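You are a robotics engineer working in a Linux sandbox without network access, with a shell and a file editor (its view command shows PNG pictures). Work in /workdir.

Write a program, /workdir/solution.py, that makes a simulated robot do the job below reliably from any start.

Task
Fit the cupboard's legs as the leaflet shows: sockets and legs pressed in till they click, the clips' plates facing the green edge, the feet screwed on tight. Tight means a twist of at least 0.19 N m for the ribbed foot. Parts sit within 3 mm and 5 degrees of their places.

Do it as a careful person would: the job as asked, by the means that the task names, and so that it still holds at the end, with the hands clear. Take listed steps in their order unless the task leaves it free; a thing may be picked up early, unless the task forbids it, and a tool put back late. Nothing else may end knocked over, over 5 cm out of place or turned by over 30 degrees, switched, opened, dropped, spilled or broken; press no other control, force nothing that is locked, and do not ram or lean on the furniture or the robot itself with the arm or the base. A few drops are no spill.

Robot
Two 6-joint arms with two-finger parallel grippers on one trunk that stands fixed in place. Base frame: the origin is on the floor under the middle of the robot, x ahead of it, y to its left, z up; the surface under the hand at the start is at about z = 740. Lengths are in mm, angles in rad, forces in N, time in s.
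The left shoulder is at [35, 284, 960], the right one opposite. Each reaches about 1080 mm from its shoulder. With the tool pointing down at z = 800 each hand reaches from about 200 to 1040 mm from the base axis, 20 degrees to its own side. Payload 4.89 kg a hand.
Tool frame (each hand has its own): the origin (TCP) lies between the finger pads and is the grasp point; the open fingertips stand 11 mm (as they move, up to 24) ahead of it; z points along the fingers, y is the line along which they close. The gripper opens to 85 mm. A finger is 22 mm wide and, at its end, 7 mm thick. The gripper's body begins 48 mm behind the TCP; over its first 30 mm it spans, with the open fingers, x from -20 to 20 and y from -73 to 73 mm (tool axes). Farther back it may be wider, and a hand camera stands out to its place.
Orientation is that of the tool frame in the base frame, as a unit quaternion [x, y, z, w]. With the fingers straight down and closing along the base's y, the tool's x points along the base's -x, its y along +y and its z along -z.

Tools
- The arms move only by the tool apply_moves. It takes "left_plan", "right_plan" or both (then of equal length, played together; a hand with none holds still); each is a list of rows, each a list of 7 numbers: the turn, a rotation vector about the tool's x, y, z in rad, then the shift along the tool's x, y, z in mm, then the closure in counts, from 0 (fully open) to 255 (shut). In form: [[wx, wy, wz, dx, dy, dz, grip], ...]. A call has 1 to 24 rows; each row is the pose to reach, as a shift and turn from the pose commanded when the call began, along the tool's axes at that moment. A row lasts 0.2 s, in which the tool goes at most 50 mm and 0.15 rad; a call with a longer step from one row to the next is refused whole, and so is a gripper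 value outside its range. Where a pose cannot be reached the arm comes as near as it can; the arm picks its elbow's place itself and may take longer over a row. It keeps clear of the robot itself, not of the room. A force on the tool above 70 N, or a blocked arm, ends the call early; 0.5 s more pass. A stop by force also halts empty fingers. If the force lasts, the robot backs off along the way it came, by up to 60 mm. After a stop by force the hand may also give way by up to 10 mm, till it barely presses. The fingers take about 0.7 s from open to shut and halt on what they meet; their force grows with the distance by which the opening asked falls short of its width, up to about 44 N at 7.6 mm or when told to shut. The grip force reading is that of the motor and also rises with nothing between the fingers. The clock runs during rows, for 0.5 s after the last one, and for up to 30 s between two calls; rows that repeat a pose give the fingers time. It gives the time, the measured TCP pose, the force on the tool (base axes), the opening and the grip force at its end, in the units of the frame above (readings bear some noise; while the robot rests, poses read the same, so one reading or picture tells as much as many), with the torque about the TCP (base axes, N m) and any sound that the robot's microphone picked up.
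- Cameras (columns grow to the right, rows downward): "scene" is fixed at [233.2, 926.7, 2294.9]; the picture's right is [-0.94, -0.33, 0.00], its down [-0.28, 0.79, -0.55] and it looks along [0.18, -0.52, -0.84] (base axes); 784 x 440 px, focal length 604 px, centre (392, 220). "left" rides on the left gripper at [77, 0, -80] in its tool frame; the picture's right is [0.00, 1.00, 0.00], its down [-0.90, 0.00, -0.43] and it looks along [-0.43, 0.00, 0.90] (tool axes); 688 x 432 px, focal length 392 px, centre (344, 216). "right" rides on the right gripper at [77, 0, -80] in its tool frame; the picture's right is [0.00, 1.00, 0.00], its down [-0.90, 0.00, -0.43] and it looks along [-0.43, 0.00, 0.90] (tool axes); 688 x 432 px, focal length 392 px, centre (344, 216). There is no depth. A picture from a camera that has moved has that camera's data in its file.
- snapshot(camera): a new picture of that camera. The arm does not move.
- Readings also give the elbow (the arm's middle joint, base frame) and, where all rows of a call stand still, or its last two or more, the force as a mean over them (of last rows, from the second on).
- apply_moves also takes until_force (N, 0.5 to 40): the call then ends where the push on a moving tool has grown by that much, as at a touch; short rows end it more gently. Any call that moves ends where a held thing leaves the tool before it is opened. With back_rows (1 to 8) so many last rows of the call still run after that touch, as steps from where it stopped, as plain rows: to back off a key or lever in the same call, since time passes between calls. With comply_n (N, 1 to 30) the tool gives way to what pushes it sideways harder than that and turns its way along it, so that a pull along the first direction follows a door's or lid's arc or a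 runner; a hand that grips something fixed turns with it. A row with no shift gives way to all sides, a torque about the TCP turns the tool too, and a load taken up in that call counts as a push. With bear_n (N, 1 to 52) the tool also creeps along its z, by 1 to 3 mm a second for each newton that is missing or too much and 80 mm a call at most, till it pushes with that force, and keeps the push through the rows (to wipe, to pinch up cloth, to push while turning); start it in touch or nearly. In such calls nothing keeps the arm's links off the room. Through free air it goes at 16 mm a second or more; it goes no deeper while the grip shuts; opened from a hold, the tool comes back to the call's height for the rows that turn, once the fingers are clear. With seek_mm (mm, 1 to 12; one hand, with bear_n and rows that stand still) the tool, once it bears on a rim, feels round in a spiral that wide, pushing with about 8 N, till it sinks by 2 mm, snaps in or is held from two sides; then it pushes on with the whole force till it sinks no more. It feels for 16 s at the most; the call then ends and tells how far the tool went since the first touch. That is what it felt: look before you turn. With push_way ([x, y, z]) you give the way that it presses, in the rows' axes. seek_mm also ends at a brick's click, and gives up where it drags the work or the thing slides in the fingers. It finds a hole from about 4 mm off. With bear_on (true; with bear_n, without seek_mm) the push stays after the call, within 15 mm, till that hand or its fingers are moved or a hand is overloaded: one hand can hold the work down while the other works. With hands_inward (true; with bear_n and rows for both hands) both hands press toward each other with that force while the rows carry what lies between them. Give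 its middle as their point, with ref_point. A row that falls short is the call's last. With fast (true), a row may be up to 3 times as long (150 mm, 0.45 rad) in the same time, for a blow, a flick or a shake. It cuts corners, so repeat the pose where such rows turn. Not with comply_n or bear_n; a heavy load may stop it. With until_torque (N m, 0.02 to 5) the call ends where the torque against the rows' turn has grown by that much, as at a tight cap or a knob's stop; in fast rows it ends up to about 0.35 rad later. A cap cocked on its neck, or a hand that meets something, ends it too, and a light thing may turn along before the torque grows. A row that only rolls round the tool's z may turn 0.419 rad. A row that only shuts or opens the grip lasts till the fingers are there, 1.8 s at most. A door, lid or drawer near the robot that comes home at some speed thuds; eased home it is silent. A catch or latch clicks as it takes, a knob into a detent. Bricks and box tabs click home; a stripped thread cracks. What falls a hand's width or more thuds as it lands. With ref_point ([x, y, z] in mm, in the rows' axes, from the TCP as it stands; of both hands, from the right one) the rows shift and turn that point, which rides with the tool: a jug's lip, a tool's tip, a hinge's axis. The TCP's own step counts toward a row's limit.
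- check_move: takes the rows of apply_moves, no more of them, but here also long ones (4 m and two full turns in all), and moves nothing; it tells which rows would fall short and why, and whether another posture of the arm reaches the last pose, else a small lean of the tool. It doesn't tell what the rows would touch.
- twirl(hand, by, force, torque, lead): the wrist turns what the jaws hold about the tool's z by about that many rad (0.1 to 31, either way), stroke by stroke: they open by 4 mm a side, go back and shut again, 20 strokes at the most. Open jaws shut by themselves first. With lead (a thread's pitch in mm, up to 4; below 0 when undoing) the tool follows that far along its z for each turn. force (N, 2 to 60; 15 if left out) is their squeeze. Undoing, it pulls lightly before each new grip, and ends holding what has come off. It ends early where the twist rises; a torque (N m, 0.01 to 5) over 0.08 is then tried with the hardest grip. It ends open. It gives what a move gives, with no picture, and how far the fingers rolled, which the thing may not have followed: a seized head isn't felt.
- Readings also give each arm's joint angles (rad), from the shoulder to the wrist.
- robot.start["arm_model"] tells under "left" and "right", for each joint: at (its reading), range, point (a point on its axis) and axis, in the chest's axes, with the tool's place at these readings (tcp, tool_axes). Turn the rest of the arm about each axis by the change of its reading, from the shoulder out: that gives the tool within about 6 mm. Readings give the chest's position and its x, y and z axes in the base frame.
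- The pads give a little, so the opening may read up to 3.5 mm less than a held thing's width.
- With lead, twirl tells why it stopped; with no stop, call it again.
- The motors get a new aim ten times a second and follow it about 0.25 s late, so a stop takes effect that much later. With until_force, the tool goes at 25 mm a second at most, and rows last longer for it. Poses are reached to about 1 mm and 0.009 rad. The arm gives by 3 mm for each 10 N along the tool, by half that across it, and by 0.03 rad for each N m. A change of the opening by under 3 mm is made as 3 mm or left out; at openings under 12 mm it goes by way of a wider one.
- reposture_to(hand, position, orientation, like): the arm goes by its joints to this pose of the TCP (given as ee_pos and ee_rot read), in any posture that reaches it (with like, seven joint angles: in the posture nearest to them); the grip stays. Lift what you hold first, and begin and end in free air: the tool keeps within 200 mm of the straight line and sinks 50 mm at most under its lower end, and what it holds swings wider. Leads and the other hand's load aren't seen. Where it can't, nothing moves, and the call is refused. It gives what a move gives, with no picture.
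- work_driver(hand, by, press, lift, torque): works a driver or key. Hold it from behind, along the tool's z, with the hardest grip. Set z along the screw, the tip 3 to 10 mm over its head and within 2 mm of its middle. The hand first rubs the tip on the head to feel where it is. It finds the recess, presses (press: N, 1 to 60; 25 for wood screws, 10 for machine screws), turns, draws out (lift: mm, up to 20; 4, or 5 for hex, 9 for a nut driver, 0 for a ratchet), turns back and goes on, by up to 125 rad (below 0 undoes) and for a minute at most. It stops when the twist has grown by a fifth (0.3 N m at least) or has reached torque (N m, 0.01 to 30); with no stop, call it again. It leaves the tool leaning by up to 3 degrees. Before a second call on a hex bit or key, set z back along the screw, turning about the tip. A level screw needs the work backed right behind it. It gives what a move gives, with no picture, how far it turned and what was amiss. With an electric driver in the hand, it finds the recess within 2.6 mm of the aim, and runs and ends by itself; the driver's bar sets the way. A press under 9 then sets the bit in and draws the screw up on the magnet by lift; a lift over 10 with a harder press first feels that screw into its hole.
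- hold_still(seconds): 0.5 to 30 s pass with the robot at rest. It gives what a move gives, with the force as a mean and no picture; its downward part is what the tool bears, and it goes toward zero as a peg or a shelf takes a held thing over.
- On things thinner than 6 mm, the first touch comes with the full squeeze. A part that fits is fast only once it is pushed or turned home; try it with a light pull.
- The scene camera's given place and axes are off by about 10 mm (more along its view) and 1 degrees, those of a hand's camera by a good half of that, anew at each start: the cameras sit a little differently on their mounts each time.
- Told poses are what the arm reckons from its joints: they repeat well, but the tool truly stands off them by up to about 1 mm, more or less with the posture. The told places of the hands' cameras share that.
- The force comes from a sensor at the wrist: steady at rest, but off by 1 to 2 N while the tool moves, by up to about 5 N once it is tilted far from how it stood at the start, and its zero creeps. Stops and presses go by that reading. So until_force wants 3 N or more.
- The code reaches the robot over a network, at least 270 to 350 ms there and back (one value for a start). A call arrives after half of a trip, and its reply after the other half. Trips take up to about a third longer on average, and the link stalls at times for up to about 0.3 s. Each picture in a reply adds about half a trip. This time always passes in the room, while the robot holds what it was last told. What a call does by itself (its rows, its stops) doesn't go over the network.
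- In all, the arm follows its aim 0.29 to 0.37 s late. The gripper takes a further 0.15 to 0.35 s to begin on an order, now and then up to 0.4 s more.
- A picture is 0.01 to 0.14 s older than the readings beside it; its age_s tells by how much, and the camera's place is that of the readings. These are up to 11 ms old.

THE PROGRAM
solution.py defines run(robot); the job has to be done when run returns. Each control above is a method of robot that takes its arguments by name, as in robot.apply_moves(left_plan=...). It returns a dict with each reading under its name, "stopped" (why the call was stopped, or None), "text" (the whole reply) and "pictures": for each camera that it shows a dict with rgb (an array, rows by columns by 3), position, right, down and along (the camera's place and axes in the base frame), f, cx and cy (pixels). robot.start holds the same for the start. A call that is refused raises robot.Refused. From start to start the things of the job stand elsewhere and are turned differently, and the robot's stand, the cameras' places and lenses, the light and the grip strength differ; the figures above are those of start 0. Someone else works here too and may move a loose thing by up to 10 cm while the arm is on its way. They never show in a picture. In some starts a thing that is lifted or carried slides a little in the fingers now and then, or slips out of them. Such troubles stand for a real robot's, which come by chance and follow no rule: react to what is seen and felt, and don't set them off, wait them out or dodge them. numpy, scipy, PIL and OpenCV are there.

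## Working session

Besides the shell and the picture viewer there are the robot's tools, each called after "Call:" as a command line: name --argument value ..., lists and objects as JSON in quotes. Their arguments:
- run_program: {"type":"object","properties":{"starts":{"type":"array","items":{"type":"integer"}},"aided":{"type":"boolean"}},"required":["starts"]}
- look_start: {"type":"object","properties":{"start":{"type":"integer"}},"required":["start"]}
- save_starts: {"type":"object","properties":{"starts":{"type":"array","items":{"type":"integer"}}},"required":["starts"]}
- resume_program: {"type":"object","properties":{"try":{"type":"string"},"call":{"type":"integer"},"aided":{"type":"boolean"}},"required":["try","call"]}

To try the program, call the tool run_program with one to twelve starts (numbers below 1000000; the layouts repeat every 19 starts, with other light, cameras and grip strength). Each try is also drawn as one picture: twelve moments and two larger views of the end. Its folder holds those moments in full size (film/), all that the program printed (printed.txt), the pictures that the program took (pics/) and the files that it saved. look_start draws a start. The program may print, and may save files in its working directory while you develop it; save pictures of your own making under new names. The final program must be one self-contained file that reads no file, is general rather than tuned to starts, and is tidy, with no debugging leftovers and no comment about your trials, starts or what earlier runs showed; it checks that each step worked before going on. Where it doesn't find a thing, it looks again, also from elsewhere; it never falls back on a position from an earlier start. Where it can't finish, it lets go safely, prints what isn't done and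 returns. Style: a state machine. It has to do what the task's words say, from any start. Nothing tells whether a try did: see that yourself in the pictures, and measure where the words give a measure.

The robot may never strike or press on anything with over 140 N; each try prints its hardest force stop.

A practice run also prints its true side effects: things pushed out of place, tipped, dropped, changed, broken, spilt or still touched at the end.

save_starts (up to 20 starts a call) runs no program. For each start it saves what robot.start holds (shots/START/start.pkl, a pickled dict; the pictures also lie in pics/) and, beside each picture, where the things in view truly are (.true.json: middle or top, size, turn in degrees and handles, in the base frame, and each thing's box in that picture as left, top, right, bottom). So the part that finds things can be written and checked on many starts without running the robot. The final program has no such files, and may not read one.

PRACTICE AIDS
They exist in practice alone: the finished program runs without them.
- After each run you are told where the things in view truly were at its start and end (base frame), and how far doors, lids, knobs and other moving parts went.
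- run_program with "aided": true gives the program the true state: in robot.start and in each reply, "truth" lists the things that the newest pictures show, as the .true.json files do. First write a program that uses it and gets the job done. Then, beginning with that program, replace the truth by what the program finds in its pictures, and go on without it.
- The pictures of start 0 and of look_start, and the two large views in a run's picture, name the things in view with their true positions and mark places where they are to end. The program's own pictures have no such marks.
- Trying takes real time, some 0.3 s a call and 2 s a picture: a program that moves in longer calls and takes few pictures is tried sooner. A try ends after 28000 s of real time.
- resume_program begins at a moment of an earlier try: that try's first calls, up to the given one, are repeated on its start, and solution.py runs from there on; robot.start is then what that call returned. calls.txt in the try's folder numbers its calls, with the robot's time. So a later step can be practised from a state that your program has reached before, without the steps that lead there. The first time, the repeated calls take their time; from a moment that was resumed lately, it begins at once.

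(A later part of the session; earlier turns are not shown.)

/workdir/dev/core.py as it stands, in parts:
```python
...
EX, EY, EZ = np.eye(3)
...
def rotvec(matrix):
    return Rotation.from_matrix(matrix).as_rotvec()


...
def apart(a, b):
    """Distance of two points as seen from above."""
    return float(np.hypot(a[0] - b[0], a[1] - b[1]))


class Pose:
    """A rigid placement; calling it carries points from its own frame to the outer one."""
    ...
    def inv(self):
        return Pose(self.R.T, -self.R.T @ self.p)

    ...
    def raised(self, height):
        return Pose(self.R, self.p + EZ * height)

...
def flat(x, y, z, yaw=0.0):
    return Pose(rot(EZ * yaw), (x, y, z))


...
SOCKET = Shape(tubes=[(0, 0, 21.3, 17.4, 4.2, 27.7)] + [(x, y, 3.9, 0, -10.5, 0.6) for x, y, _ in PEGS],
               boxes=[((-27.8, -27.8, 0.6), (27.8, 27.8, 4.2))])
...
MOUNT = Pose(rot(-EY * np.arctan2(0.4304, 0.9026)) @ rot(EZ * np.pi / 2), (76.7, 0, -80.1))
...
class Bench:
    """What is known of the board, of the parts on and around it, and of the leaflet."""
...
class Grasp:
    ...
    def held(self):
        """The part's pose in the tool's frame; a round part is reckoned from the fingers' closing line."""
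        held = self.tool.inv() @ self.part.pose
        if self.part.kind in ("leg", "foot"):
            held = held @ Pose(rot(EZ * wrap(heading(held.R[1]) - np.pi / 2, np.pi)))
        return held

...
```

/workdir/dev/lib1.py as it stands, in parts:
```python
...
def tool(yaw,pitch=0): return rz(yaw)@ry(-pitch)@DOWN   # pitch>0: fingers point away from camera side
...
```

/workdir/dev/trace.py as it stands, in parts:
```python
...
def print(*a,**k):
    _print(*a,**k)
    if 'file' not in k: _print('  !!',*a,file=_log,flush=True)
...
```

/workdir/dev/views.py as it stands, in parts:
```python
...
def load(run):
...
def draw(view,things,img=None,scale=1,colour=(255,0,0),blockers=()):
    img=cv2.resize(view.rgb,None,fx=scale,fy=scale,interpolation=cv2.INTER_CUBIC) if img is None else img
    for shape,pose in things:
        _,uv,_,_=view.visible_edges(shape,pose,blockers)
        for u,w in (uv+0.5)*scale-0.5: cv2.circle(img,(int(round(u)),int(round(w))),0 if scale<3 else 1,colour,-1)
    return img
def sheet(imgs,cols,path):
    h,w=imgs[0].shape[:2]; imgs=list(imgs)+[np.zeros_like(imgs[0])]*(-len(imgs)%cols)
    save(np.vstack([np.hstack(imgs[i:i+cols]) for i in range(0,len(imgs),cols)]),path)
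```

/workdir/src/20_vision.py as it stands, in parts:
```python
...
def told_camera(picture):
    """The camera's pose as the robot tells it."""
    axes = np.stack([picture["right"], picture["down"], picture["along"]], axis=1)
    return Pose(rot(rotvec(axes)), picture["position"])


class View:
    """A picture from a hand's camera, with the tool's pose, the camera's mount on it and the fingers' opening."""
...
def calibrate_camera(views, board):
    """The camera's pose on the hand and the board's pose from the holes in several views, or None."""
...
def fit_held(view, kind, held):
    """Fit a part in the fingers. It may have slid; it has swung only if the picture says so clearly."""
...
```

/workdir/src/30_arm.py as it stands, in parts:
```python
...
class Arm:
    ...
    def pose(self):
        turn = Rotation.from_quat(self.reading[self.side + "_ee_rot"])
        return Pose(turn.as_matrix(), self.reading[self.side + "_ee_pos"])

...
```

View /workdir/tmp/ps.png

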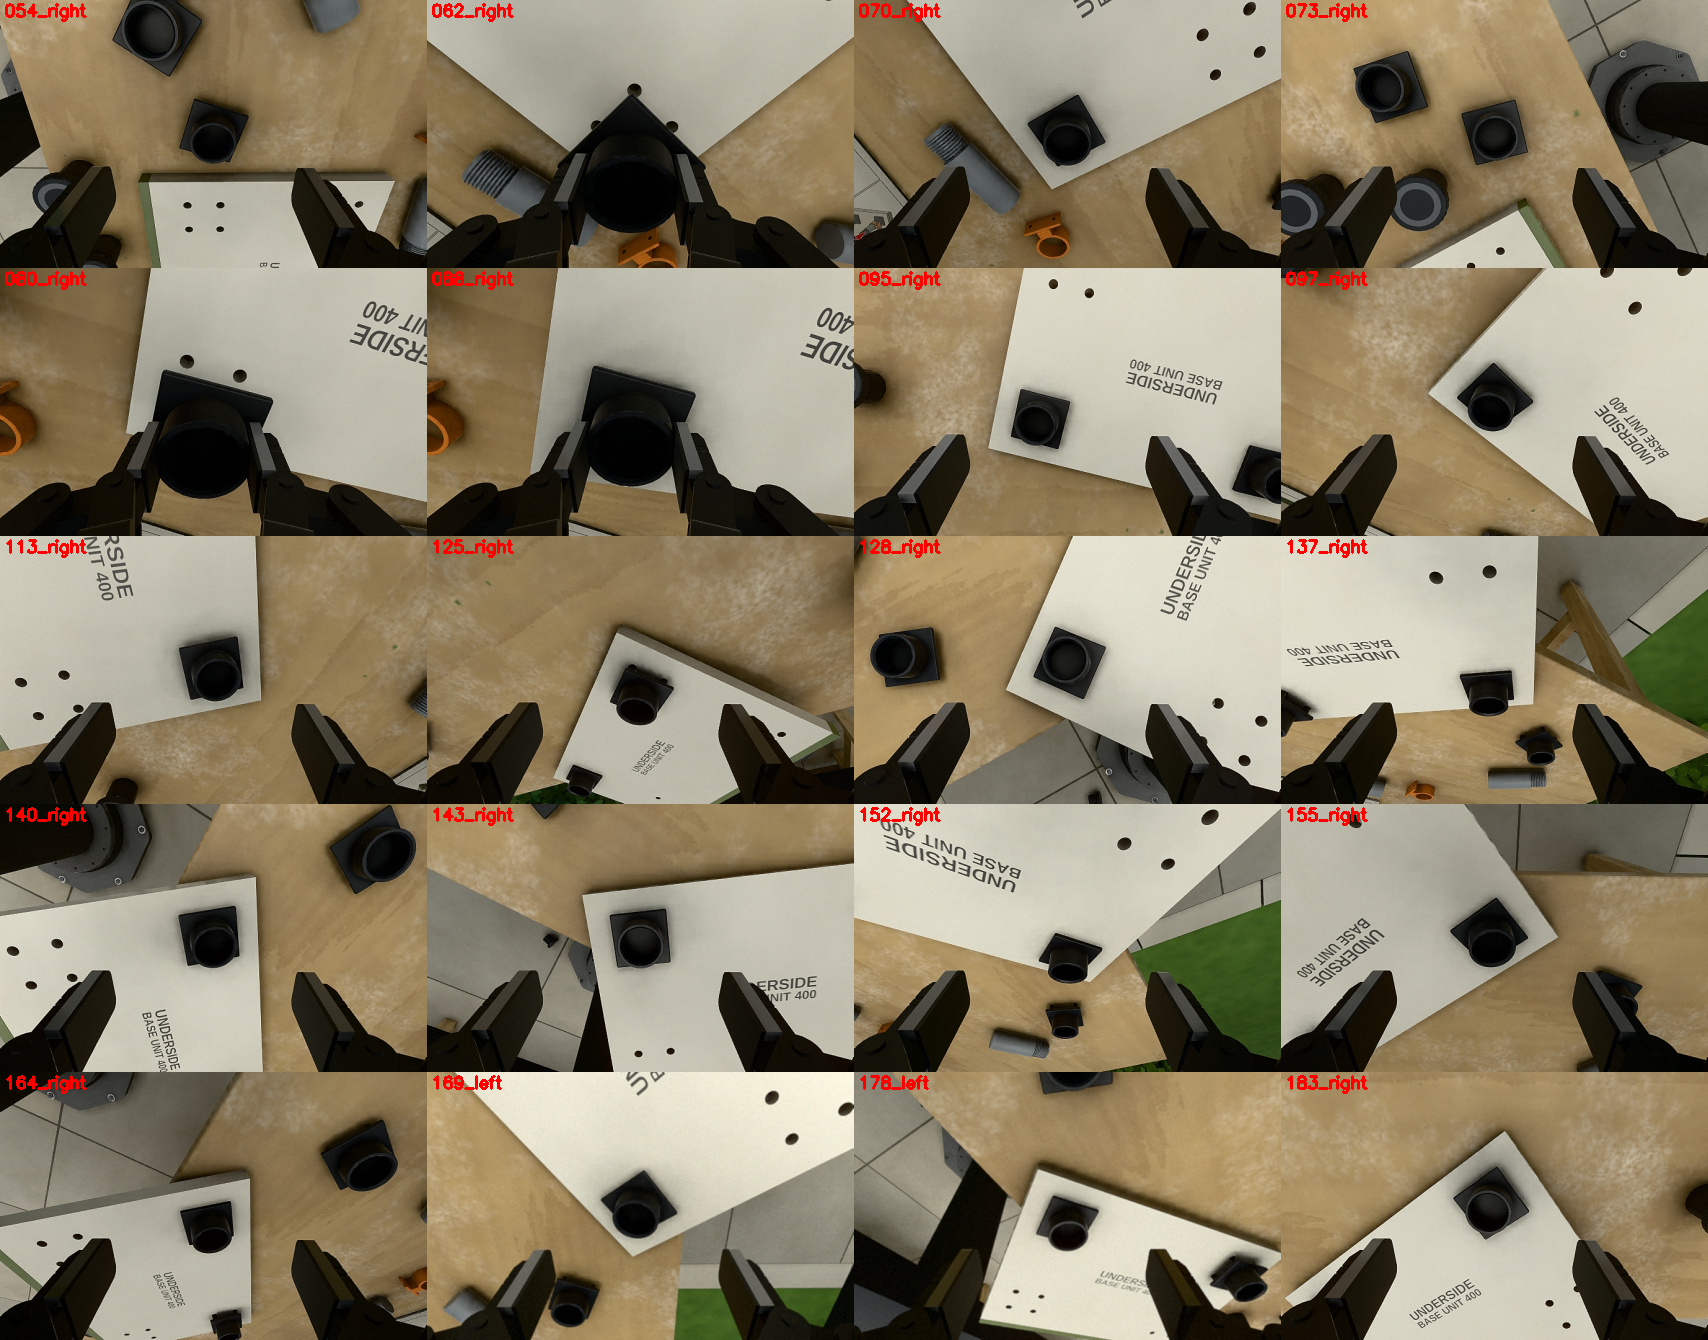

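```bash
cd /workdir; sed -n 54,76p runs/032_start45/calls.txt; cat runs/032_start45/pics/080_right.json runs/032_start45/pics/088_right.json; cat > solution.py <<'EOF'
def run(robot):
    print("\n".join(l for l in robot.start["text"].split("\n") if not l.startswith(("left", "chest", "right_joint", "right_elbow", "right joints"))))
    r = robot.snapshot(camera="right")
    print([(t["name"], t["centre"], t["tilt"], t["yaw"]) for t in r.get("truth") or [] if "socket" in t["name"] or "base" in t["name"]])
EOF
```

```text
54 185.2 s apply_moves
55 185.5 s snapshot
56 190.2 s apply_moves
57 190.5 s snapshot
58 197.1 s apply_moves
59 202.8 s apply_moves
60 205.1 s apply_moves
61 206.3 s apply_moves
62 210.4 s apply_moves
63 210.7 s snapshot
64 214.1 s apply_moves
65 216.8 s apply_moves
66 234.3 s apply_moves
67 235.8 s apply_moves
68 237.4 s apply_moves
69 237.7 s snapshot
70 242.5 s apply_moves
71 244.2 s apply_moves
72 245.9 s apply_moves
73 247.7 s apply_moves
74 250.4 s apply_moves
75 250.8 s snapshot
76 258.4 s apply_moves
{"position": [662.9, -190.5, 916.3], "right": [-0.2788, 0.9603, -0.0022], "down": [0.8679, 0.253, 0.4277], "along": [0.4113, 0.1173, -0.9039], "f": 391.9, "cx": 344.0, "cy": 216.0, "age_s": 0.028}{"position": [663.5, -192.9, 917.2], "right": [-0.2856, 0.9584, 0.004], "down": [0.8674, 0.2566, 0.4263], "along": [0.4075, 0.1252, -0.9046], "f": 391.9, "cx": 344.0, "cy": 216.0, "age_s": 0.044}
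```

Call:
resume_program --try "032_start45" --call 65 --aided true

```text
start 45: the program ran to its end; ended at 217 s after 1 calls; force stops 0; side effects: unit socket1 is still touched; picture: runs/033_start45/film.png
truly, at the start (base frame, mm): cupboard base middle [643.0, -41.0, 749.0], turned -89.0 degrees; orange plinth clip middle [824.0, 214.0, 750.0], turned -7.0 degrees; orange plinth clip middle [811.0, -322.0, 750.0], turned -64.0 degrees; leg socket middle [580.0, 198.0, 759.0], turned -108.0 degrees; grey leg middle [650.0, 346.0, 757.0], turned 124.0 degrees; leg socket middle [498.0, -310.0, 759.0], turned 75.0 degrees; grey leg middle [674.0, -504.0, 757.0], turned -128.0 degrees; ribbed foot middle [592.0, -291.0, 763.0], turned -104.0 degrees; leg socket middle [532.0, 292.0, 759.0], turned 147.0 degrees; grey leg middle [838.0, 81.0, 757.0], turned -84.0 degrees; ribbed foot middle [430.0, 135.0, 763.0], turned -72.0 degrees; leg socket middle [565.0, -399.0, 759.0], turned -12.0 degrees; grey leg middle [850.0, -458.0, 757.0], turned 89.0 degrees; ribbed foot middle [696.0, -343.0, 763.0], turned -119.0 degrees; leaflet middle [1018.0, -72.0, 873.0], turned -99.0 degrees
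truly, at the end (base frame, mm): cupboard base middle [643.0, -41.0, 749.0], turned -89.0 degrees; orange plinth clip middle [824.0, 214.0, 750.0], turned -7.0 degrees; leg socket middle [731.0, 91.0, 767.0], turned -89.0 degrees; grey leg middle [650.0, 346.0, 757.0], turned 124.0 degrees; ribbed foot middle [438.0, 19.0, 763.0], turned -91.0 degrees; leg socket middle [736.0, -169.0, 767.0], turned 91.0 degrees; grey leg middle [674.0, -504.0, 757.0], turned -128.0 degrees; ribbed foot middle [592.0, -291.0, 763.0], turned -104.0 degrees; leg socket middle [532.0, 292.0, 759.0], turned 147.0 degrees; grey leg middle [838.0, 81.0, 757.0], turned -84.0 degrees; ribbed foot middle [430.0, 135.0, 763.0], turned -72.0 degrees; leg socket middle [565.0, -399.0, 759.0], turned -12.0 degrees; ribbed foot middle [696.0, -343.0, 763.0], turned -119.0 degrees; leaflet middle [1018.0, -72.0, 873.0], turned -99.0 degrees
time_s: 216.8
right_ee_pos: [736.5, -169.3, 795.9]
right_ee_rot: [-0.141, 0.99, -0.001, -0.001]
right_ft_force: [-0.3, 0.2, 2.3]
right_ft_torque: [-0.37, 0.04, -0.05]
right_finger_gap: 41.7
right_grasp_force: 42.8
heard: snap
stopped in row 10 (right hand): the force on the tool changed by as much as was asked; the commanded pose now lies on the row's line, as far along as the tool got
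[('cupboard base', [643.0, -41.0, 749.0], 0, -89.0), ('leg socket', [731.0, 91.0, 767.0], 0, -89.0), ('leg socket', [736.0, -169.0, 767.0], 0, 91.0), ('leg socket', [532.0, 292.0, 759.0], 0, 147.0), ('leg socket', [565.0, -399.0, 759.0], 0, -12.0)]
```

Call:
resume_program --try "032_start45" --call 66 --aided true

```text
start 45: the program ran to its end; ended at 235 s after 1 calls; force stops 0; side effects: unit socket1 is still touched; picture: runs/034_start45/film.png
truly, at the start (base frame, mm): cupboard base middle [643.0, -41.0, 749.0], turned -89.0 degrees; orange plinth clip middle [824.0, 214.0, 750.0], turned -7.0 degrees; orange plinth clip middle [811.0, -322.0, 750.0], turned -64.0 degrees; leg socket middle [580.0, 198.0, 759.0], turned -108.0 degrees; grey leg middle [650.0, 346.0, 757.0], turned 124.0 degrees; leg socket middle [498.0, -310.0, 759.0], turned 75.0 degrees; grey leg middle [674.0, -504.0, 757.0], turned -128.0 degrees; ribbed foot middle [592.0, -291.0, 763.0], turned -104.0 degrees; leg socket middle [532.0, 292.0, 759.0], turned 147.0 degrees; grey leg middle [838.0, 81.0, 757.0], turned -84.0 degrees; ribbed foot middle [430.0, 135.0, 763.0], turned -72.0 degrees; leg socket middle [565.0, -399.0, 759.0], turned -12.0 degrees; grey leg middle [850.0, -458.0, 757.0], turned 89.0 degrees; ribbed foot middle [696.0, -343.0, 763.0], turned -119.0 degrees; leaflet middle [1018.0, -72.0, 873.0], turned -99.0 degrees
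truly, at the end (base frame, mm): cupboard base middle [643.0, -40.0, 749.0], turned -89.0 degrees; orange plinth clip middle [824.0, 214.0, 750.0], turned -7.0 degrees; leg socket middle [732.0, 92.0, 766.0], turned -89.0 degrees; grey leg middle [650.0, 346.0, 757.0], turned 124.0 degrees; ribbed foot middle [438.0, 19.0, 763.0], turned -91.0 degrees; leg socket middle [736.0, -168.0, 767.0], turned 91.0 degrees; grey leg middle [674.0, -504.0, 757.0], turned -128.0 degrees; ribbed foot middle [592.0, -291.0, 763.0], turned -104.0 degrees; leg socket middle [532.0, 292.0, 759.0], turned 147.0 degrees; grey leg middle [838.0, 81.0, 757.0], turned -84.0 degrees; ribbed foot middle [430.0, 135.0, 763.0], turned -72.0 degrees; leg socket middle [565.0, -399.0, 759.0], turned -12.0 degrees; ribbed foot middle [696.0, -343.0, 763.0], turned -119.0 degrees; leaflet middle [1018.0, -72.0, 873.0], turned -99.0 degrees
time_s: 234.3
right_ee_pos: [736.6, -168.4, 795.4]
right_ee_rot: [-0.142, 0.99, -0.003, 0.0]
right_ft_force: [-1.1, 7.8, 8.3]
right_mean force: [-0.48, 0.22, 8.01]
right_ft_torque: [0.16, 0.15, 0.15]
right_finger_gap: 41.7
right_grasp_force: 42.3
the right tool went since the first touch: [-0.1, 0.9, -0.7]
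[('cupboard base', [643.0, -40.0, 749.0], 0, -89.0), ('leg socket', [732.0, 92.0, 766.0], 0, -89.0), ('leg socket', [736.0, -168.0, 767.0], 0, 91.0), ('leg socket', [532.0, 292.0, 759.0], 0, 147.0), ('leg socket', [565.0, -399.0, 759.0], 0, -12.0)]
```

Call:
resume_program --try "032_start45" --call 67 --aided true

```text
start 45: the program ran to its end; ended at 236 s after 1 calls; force stops 0; side effects: unit socket1 is still touched; picture: runs/035_start45/film.png
truly, at the start (base frame, mm): cupboard base middle [643.0, -41.0, 749.0], turned -89.0 degrees; orange plinth clip middle [824.0, 214.0, 750.0], turned -7.0 degrees; orange plinth clip middle [811.0, -322.0, 750.0], turned -64.0 degrees; leg socket middle [580.0, 198.0, 759.0], turned -108.0 degrees; grey leg middle [650.0, 346.0, 757.0], turned 124.0 degrees; leg socket middle [498.0, -310.0, 759.0], turned 75.0 degrees; grey leg middle [674.0, -504.0, 757.0], turned -128.0 degrees; ribbed foot middle [592.0, -291.0, 763.0], turned -104.0 degrees; leg socket middle [532.0, 292.0, 759.0], turned 147.0 degrees; grey leg middle [838.0, 81.0, 757.0], turned -84.0 degrees; ribbed foot middle [430.0, 135.0, 763.0], turned -72.0 degrees; leg socket middle [565.0, -399.0, 759.0], turned -12.0 degrees; grey leg middle [850.0, -458.0, 757.0], turned 89.0 degrees; ribbed foot middle [696.0, -343.0, 763.0], turned -119.0 degrees; leaflet middle [1018.0, -72.0, 873.0], turned -99.0 degrees
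truly, at the end (base frame, mm): cupboard base middle [645.0, -44.0, 769.0], turned -89.0 degrees; orange plinth clip middle [824.0, 214.0, 750.0], turned -7.0 degrees; orange plinth clip middle [811.0, -322.0, 750.0], turned -64.0 degrees; leg socket middle [734.0, 88.0, 774.0], turned -89.0 degrees; grey leg middle [650.0, 346.0, 757.0], turned 124.0 degrees; ribbed foot middle [438.0, 19.0, 763.0], turned -91.0 degrees; leg socket middle [737.0, -172.0, 804.0], turned 91.0 degrees; grey leg middle [674.0, -504.0, 757.0], turned -128.0 degrees; ribbed foot middle [592.0, -291.0, 763.0], turned -104.0 degrees; leg socket middle [532.0, 292.0, 759.0], turned 147.0 degrees; grey leg middle [838.0, 81.0, 757.0], turned -84.0 degrees; ribbed foot middle [430.0, 135.0, 763.0], turned -72.0 degrees; leg socket middle [565.0, -399.0, 759.0], turned -12.0 degrees; ribbed foot middle [696.0, -343.0, 763.0], turned -119.0 degrees; leaflet middle [1018.0, -72.0, 873.0], turned -99.0 degrees
time_s: 235.8
right_ee_pos: [736.7, -171.0, 832.5]
right_ee_rot: [-0.14, 0.99, -0.01, 0.002]
right_ft_force: [-0.2, 1.2, -9.0]
right_ft_torque: [-0.43, -0.32, -0.25]
right_finger_gap: 41.7
right_grasp_force: 42.7
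[('cupboard base', [645.0, -44.0, 769.0], 6, -89.0), ('leg socket', [734.0, 88.0, 774.0], 6, -89.0), ('leg socket', [737.0, -172.0, 804.0], 1, 91.0), ('leg socket', [532.0, 292.0, 759.0], 0, 147.0), ('leg socket', [565.0, -399.0, 759.0], 0, -12.0)]
```

```bash
cd /workdir/dev; cat > t10.py <<'EOF'
from views import *
import json,os
D='/workdir/runs/032_start45/pics/'
def pic(f,gap=85,mount=MOUNT):
    j=json.load(open(D+f+'.json')); j['rgb']=cv2.imread(D+f+'.png')[...,::-1]
    return View(j,told_camera(j)@MOUNT.inv(),mount,gap)
N=[os.path.basename(f)[:-4] for f in sorted(glob.glob(D+'*_right.png'))]
V=[pic(f) for f in N[1:10]]; del V[4]
mount,board=calibrate_camera(V,flat(653,-41,758,np.radians(-89)))
b=Bench(); b.board=board; print(board.p,np.degrees(board.yaw))
ims=[]
for f in ('062_right','080_right'):
    v=pic(f,41.7,mount); slot=min(b.slots[:4],key=lambda s:apart(board(s.corner),v.tool.p))
    guess=(board@slot.home).raised(50); guess=Pose(guess.R,(*v.tool.p[:2],guess.p[2])); held=v.tool.inv()@guess
    print(f,v.tool.p,held.p)
    for s in (0,-3,-6,-9,-12):
        G=fit_held(v,'socket',held@Pose(p=EZ*s)); print('    ',s,round(G.score,2),np.degrees(rotvec(G.pose.R@guess.R.T)),v.tool.R.T@(G.pose.p-guess.p))
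        if s in (0,-9) and f=='080_right': ims.append(draw(v,[(SOCKET,G.pose)],scale=3)[400:1200,600:1400])
sheet(ims,2,'/workdir/tmp/s43.png')
EOF
python3 t10.py
```

```text
[653.84 -41.16 757.65] -88.93689997357745
062_right [731.18  89.18 835.4 ] [-0.    0.02 27.75]
     0 0.5 [ 0.1  -0.06 -0.22] [-0.37 -0.03  0.31]
     -3 0.4 [ 0.1   0.09 -0.2 ] [-1.13 -0.15  2.99]
     -6 0.41 [ 0.09  0.08 -0.21] [-1.16 -0.14  3.03]
     -9 0.35 [ 0.08  0.09 -0.29] [-2.26 -0.31  7.11]
     -12 0.35 [ 0.18  0.14 -0.19] [-3.28 -0.45 10.9 ]
080_right [ 736.38 -169.35  835.97] [-0.09  0.06 28.32]
     0 0.64 [ 0.03 -0.07 -0.13] [ 0.44 -0.05  0.44]
     -3 0.65 [-0.03 -0.08 -0.15] [ 0.4  -0.07  0.48]
     -6 0.55 [-0.13 -0.07 -0.05] [-1.9 -1.1  4.4]
     -9 0.53 [-0.4  -0.08  0.06] [-0.75 -0.62  3.43]
     -12 0.35 [-0.12 -0.06 -0.13] [-2.15 -1.65  7.95]
```

View /workdir/tmp/s43.png

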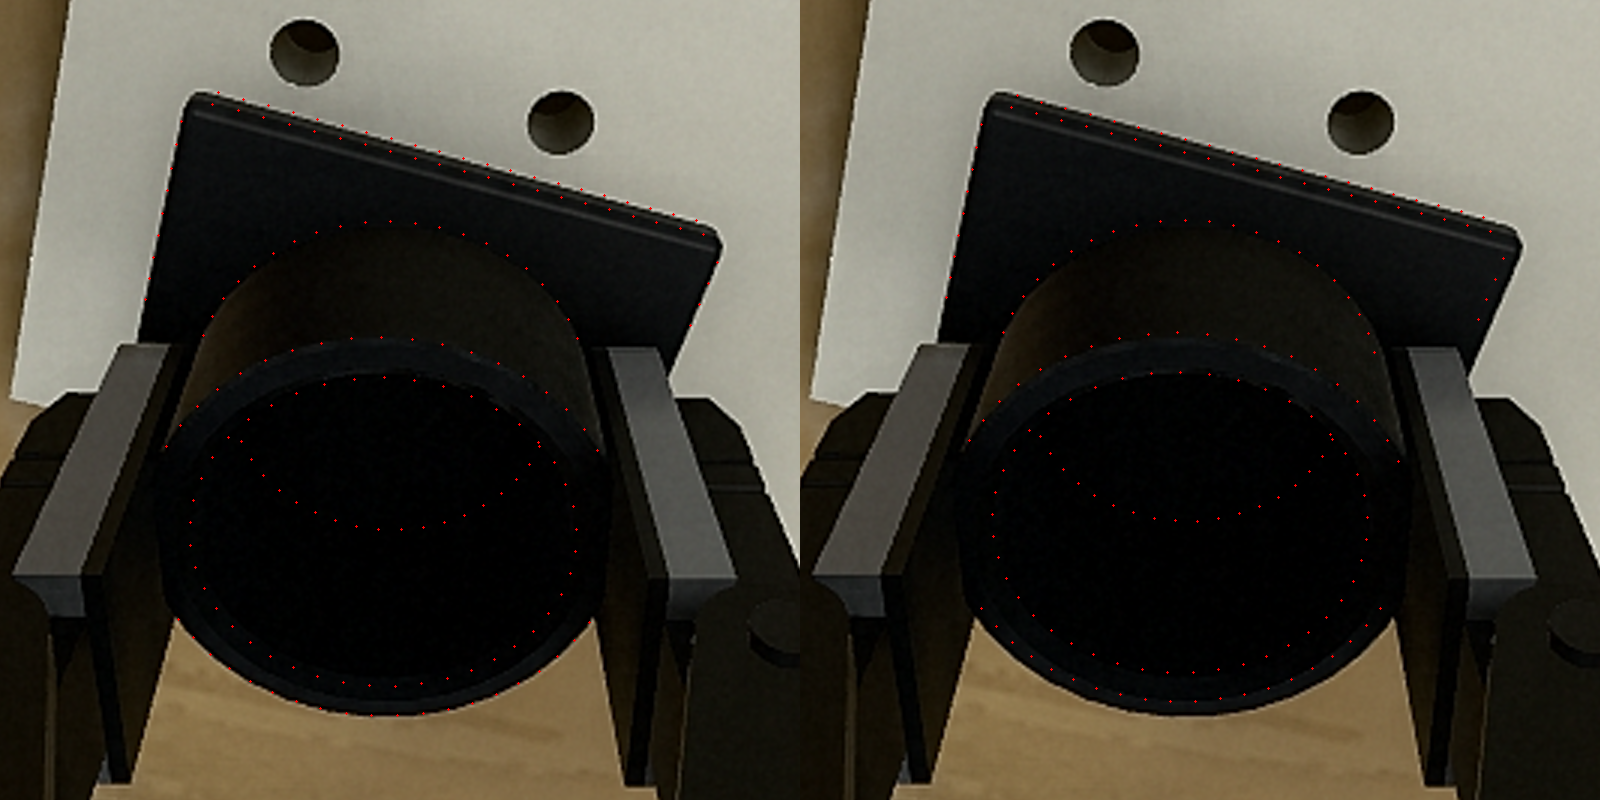

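```bash
cd /workdir; wc -l src/*; cat dev/build.sh; cat dev/ed.py; cat src/30_arm.py
```

```text
  289 src/10_geometry.py
  488 src/20_vision.py
  252 src/30_arm.py
  164 src/40_bench.py
  229 src/50_plan.py
  505 src/60_machine.py
 1927 total
#!/bin/bash
# build.sh extra-files... : library + extras -> solution.py ; library alone -> dev/core.py
cd /workdir
cat src/[1-8]*.py > dev/core.py
cat dev/core.py "$@" > solution.py
python3 -c "import ast;ast.parse(open('solution.py').read())"
def sub(path,a,b):
    path={'g':'src/10_geometry.py','v':'src/20_vision.py','a':'src/30_arm.py','b':'src/40_bench.py','p':'src/50_plan.py','m':'src/60_machine.py','t':'dev/trace.py'}.get(path,path)
    path='/workdir/'+path
    s=open(path).read(); assert s.count(a)==1,(path,s.count(a),a); open(path,'w').write(s.replace(a,b))

# ---------------------------------------------------------------------------------------- arms

OPEN = 85.0
ROW_SHIFT, CARRY_SHIFT, ROW_TURN = 40.0, 22.0, 0.14
LANDING_SHIFT = 11.0    # a load comes down slowly, since the fingers would strike it if it fell
ROLL_LIMIT = 2.96
CLEARANCE = 18.0        # kept from everything on the way
FAR = 40.0              # distances over this don't matter


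class Setback(Exception):
    """A step did not go as it should."""


def line(start, goal, spin=0.0, shift=ROW_SHIFT):
    """Poses along a straight move, without its start; spin is how far it turns about the vertical."""
    rest = rotvec(rot(-EZ * spin) @ goal.R @ start.R.T)
    turn = np.hypot(np.linalg.norm(rest[:2]), spin + rest[2])
    count = int(max(np.linalg.norm(goal.p - start.p) / shift, turn / ROW_TURN)) + 1
    return [Pose(rot(EZ * spin * s) @ rot(rest * s) @ start.R, start.p + s * (goal.p - start.p))
            for s in np.arange(1, count + 1) / count]


class Arm:
    """One arm: its reach, its moves and its camera."""

    def __init__(self, robot, side):
        self.robot, self.side = robot, side
        self.sign = 1 if side == "left" else -1
        model = robot.start["arm_model"][side]
        chest = Pose(np.array(robot.start["chest axes"]).T, robot.start["chest position"])
        point, axis = chest(model["point"]), np.array(model["axis"]) @ chest.R.T
        tcp, along = chest(model["tcp"]), chest.R @ model["tool_axes"][2]
        self.base = np.array([*point[0, :2], point[1, 2]])
        self.flange = (tcp - point[5]) @ along
        wrist = tcp - self.flange * along
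        self.offset = (wrist - self.base) @ axis[1]
        self.knuckle = np.linalg.norm(wrist - point[5])
        self.upper, self.fore = (np.linalg.norm(np.cross(point[b] - point[a], axis[1])) for a, b in ((1, 3), (3, 4)))
        self.opening = OPEN
        self.reading = robot.start
        self.aim = self.pose
        told = self.pose.inv() @ told_camera(robot.start["pictures"][side])
        self.mount = self.told_mount = MOUNT @ Pose(p=EZ * MOUNT.inv()(told.p)[2])
        self.level = None           # the height of the board's face as this arm reckons it
        self.clicked = False
        self.rest_pose = Pose(tool_axes(self.sign * 0.4), (450, self.sign * 570, 1080))
        self.hub = Pose(tool_axes(-self.sign * 0.3), (560, self.sign * 150, 1020))

    @property
    def pose(self):
        turn = Rotation.from_quat(self.reading[self.side + "_ee_rot"])
        return Pose(turn.as_matrix(), self.reading[self.side + "_ee_pos"])

    @property
    def gap(self):
        return self.reading[self.side + "_finger_gap"]

    @property
    def force(self):
        return np.array(self.reading[self.side + "_ft_force"])

    @property
    def twist(self):
        return self.reading[self.side + "_ft_torque"][2]

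    def posture(self, poses):
        """For tool poses: the reach to spare, the wrist's roll and balls that fill the wrist and forearm."""
        R, p = np.array([pose.R for pose in poses]), np.array([pose.p for pose in poses])
        wrist = p - self.flange * R[:, :, 2]
        d = wrist - self.base
        azimuth = heading(d.T) - np.arcsin(self.offset / np.hypot(d[:, 0], d[:, 1]).clip(abs(self.offset)))
        out = np.c_[np.cos(azimuth), np.sin(azimuth), 0 * azimuth]
        across = np.cross(EZ, out)
        link = unit(np.cross(R[:, :, 2], across))
        joint = wrist - self.knuckle * link - self.offset * across
        span = np.linalg.norm(joint - self.base, axis=1)
        spare = np.minimum(self.upper + self.fore - span, ((joint - self.base) * out).sum(1) - 200)
        roll = np.arctan2((np.cross(link, R[:, :, 0]) * R[:, :, 2]).sum(1), -(link * R[:, :, 0]).sum(1))
        chord = unit(joint - self.base)
        bend = np.arccos(((span ** 2 + self.fore ** 2 - self.upper ** 2) / (2 * span * self.fore)).clip(-1, 1))[:, None]
        forearm = np.sin(bend) * np.cross(chord, across) - np.cos(bend) * chord
        centres = [wrist - k * link for k in (55, 105)] + [joint + k * self.offset * across for k in (-0.15, 0.25, 0.6)]
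        centres += [joint + k * forearm for k in (60, 120, 180, 240)]
        return spare, roll, np.concatenate([np.stack(centres, 1), np.full((len(p), len(centres), 1), 48)], 2)

    def reaches(self, poses):
        """Whether the arm can follow these poses one after the other."""
        spare, roll, _ = self.posture(poses)
        return spare.min() > 10 and np.abs(roll).max() < ROLL_LIMIT and (np.abs(np.diff(roll)) < 2).all()

    def call(self, control, **arguments):
        try:
            self.reading = getattr(self.robot, control)(**arguments)
        except self.robot.Refused as refusal:
            raise Setback(f"the robot refused a move ({refusal})") from refusal
        self.clicked |= bool(re.search(r"heard:.*(snap|click)", self.reading["text"]))
        return self.reading

    def play(self, poses, opening=None, **options):
        """Send the poses as one call's rows; gives why the call was stopped, if it was."""
        self.opening = self.opening if opening is None else opening
        grip = float(np.clip(round(255 * (1 - self.opening / OPEN)), 0, 255))
        steps = [self.aim.inv() @ pose for pose in poses]
        rows = [[*rotvec(step.R).tolist(), *step.p.tolist(), grip] for step in steps]
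        stopped = self.call("apply_moves", **{self.side + "_plan": rows}, **options)["stopped"]
        self.aim = self.pose if stopped else poses[-1]
        return stopped

    def follow(self, poses, opening=None):
        """Go through free air along the poses."""
        for first in range(0, len(poses), 24):
            stopped = self.play(poses[first:first + 24], opening)
            miss = self.aim.inv() @ self.pose
            if stopped or np.linalg.norm(miss.p) > 4 or np.linalg.norm(rotvec(miss.R)) > 0.025:
                self.aim = self.pose
                raise Setback(f"the {self.side} arm did not get where it was sent ({stopped or 'it fell short'})")

    def draw_back(self, goal):
        """Leave a contact, which has bent the arm off its aim and whose end may stop the move."""
        for _ in range(2):
            stopped = self.play(line(self.aim, goal, shift=20))
            self.aim = self.pose
            if not stopped:
                return
        raise Setback(f"the {self.side} arm can't draw back ({stopped})")

    def lift(self, height):
        self.draw_back(self.aim.raised(height))

    def feel(self, goal, force):
        """Go slowly toward the goal till something is touched; gives whether it was."""
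        step = max(3, np.linalg.norm(goal.p - self.aim.p) / 23)
        return bool(self.play(line(self.aim, goal, shift=step), until_force=force))

    def seek(self, force):
        """Feel in a small spiral for the opening that a held part has just missed, and push it in."""
        self.play([self.aim] * 2, bear_n=force, seek_mm=4, push_way=(self.aim.R.T @ -EZ).tolist())
        self.aim = self.pose

    def set_fingers(self, opening):
        if opening != self.opening or abs(self.gap - opening) > 3:
            self.play([self.aim], opening)

    def twirl(self, by, lead):
        """Turn what stands between the fingers, lightly; gives whether the twist rose."""
        reading = self.call("twirl", hand=self.side, by=by, lead=lead, force=15, torque=0.07)
        self.aim, self.opening = self.pose, self.gap
        return bool(reading["stopped"])

    def roll_to(self, goal):
        """Turn about the vertical, the way round that the wrist allows."""
        now, then = self.posture([self.aim, goal])[1]
        self.follow(line(self.aim, goal, then - now))

    def look(self):
        """Take a picture; its camera pose also tells best where the tool stands."""
        picture = self.robot.snapshot(camera=self.side)["pictures"][self.side]
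        view = View(picture, told_camera(picture) @ self.told_mount.inv(), self.mount, self.gap)
        miss = self.aim.inv() @ view.tool
        self.aim = self.aim @ Pose(rot(0.5 * rotvec(miss.R)), 0.5 * miss.p)
        return view

    def viewpoint(self, target, distance, yaw, pitch):
        """The tool pose that has the target in the middle of the picture."""
        axes = tool_axes(yaw, pitch)
        return Pose(axes, target - axes @ self.mount(EZ * distance))


def placed(balls, poses):
    """Balls given in the tool's frame, at each of the tool's poses."""
    R, p = np.array([pose.R for pose in poses]), np.array([pose.p for pose in poses])
    centres = balls[:, :3] @ R.transpose(0, 2, 1) + p[:, None]
    return np.concatenate([centres, np.broadcast_to(balls[:, 3:], (*centres.shape[:2], 1))], 2)


def distance_to(shape, pose, balls):
    """For each row of balls, its least distance from a shape, as far as it is under FAR."""
    near = np.linalg.norm(balls[..., :3] - pose(shape.middle), axis=-1) - balls[..., 3] < shape.size + FAR
    distance = np.full(near.shape, FAR)
    if near.any():
        distance[near] = shape.distance(pose.inv()(balls[near, :3])) - balls[near, 3]
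    return distance.min(-1)


class Space:
    """What stands in the arms' way, and routes around it."""

    def __init__(self, things, floor):
        self.things, self.floor = things, floor

    def gaps(self, arm, poses, opening, load=None):
        """For each pose, how far the arm and its load are from the table, the other arm's side and each thing."""
        own = hand_balls(opening)
        if load is not None:
            own = np.vstack([own, np.c_[load, np.zeros(len(load))]])
        balls = np.concatenate([placed(own, poses), arm.posture(poses)[2]], 1)
        sides = [balls[..., 2] - self.floor, arm.sign * balls[..., 1] + 400]
        return np.array([(side - balls[..., 3]).min(1) for side in sides]
                        + [distance_to(shape, pose, balls) for shape, pose in self.things]).T.clip(None, FAR)

    def cost(self, arm, poses, openings, least=1.2):
        """How awkward each pose is for the arm; infinite where it can't be taken."""
        spare, roll, _ = arm.posture(poses)
        able = np.flatnonzero((spare > 14) & (np.abs(roll) < ROLL_LIMIT - 0.06))
        cost = np.full(len(poses), np.inf)
        if len(able):
            gaps = np.min([self.gaps(arm, [poses[k] for k in able], opening) for opening in openings], axis=0)
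            crowding = ((1 - gaps / 20).clip(0) ** 2).sum(1)
            strain = (1 - spare[able] / 70).clip(0) ** 2 + 0.3 * (roll[able] / np.pi) ** 4
            cost[able] = np.where(gaps.min(1) > least, 2 * crowding + strain, np.inf)
        return cost

    def route(self, arm, goal, load=None):
        """Poses that take the tool up, across and down to the goal clear of everything, or None."""
        ends = (arm.aim, goal)
        margins = np.minimum(self.gaps(arm, ends, arm.gap, load) - 1, CLEARANCE)
        turn = wrap(heading(goal.R[:, 1]) - heading(arm.aim.R[:, 1]))
        pace, landing = (ROW_SHIFT, CARRY_SHIFT) if load is None else (CARRY_SHIFT, LANDING_SHIFT)

        def clear(margin, *move):
            return (self.gaps(arm, line(*move, shift=15), arm.gap, load) >= margin).all()

        def tops(end, margin, height):
            """Poses at that height above one end, also drawn in toward the shoulder, that have a free way to it."""
            homeward = unit((arm.base - end.p) * (1, 1, 0))
            poses = [Pose(end.R, (*(end.p + back * homeward)[:2], height)) for back in range(0, 321, 80)]
            return [pose for pose in poses if arm.reaches(line(end, pose)) and clear(margin, end, pose)]

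        for lift in (0, 25, 50, 80, 120, 170, 230):
            height = max(end.p[2] for end in ends) + lift
            for first, second in itertools.product(*(tops(end, margin, height) for end, margin in zip(ends, margins))):
                for spin in (turn, turn - np.copysign(2 * np.pi, turn)):
                    across = [first] + line(first, second, spin, pace)
                    if arm.reaches(across) and clear(CLEARANCE, first, second, spin):
                        low = across if load is None else self.lowered(arm, across, load)
                        if clear(margins[0], arm.aim, low[0]) and clear(margins[1], goal, low[-1]):
                            across = low
                        return line(arm.aim, across[0]) + across[1:] + line(across[-1], goal, shift=landing)
        return None

    def lowered(self, arm, poses, load):
        """A level way for a load, brought down to just over what stands or may stand on the table."""
        space = Space(self.things, self.floor + 34)
        drops, sinking = np.zeros(len(poses)), np.ones(len(poses), bool)
        for drop in range(10, 200, 10):
            lower = [pose.raised(-drop) for pose in poses]
            sinking &= (space.gaps(arm, lower, arm.gap, load).min(1) > CLEARANCE + 4) & (arm.posture(lower)[0] > 10)
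            drops[sinking] = drop
        steps = np.arange(len(poses))
        return [pose.raised(-(drops + CARRY_SHIFT * np.abs(steps - k)).min()) for k, pose in enumerate(poses)]
```

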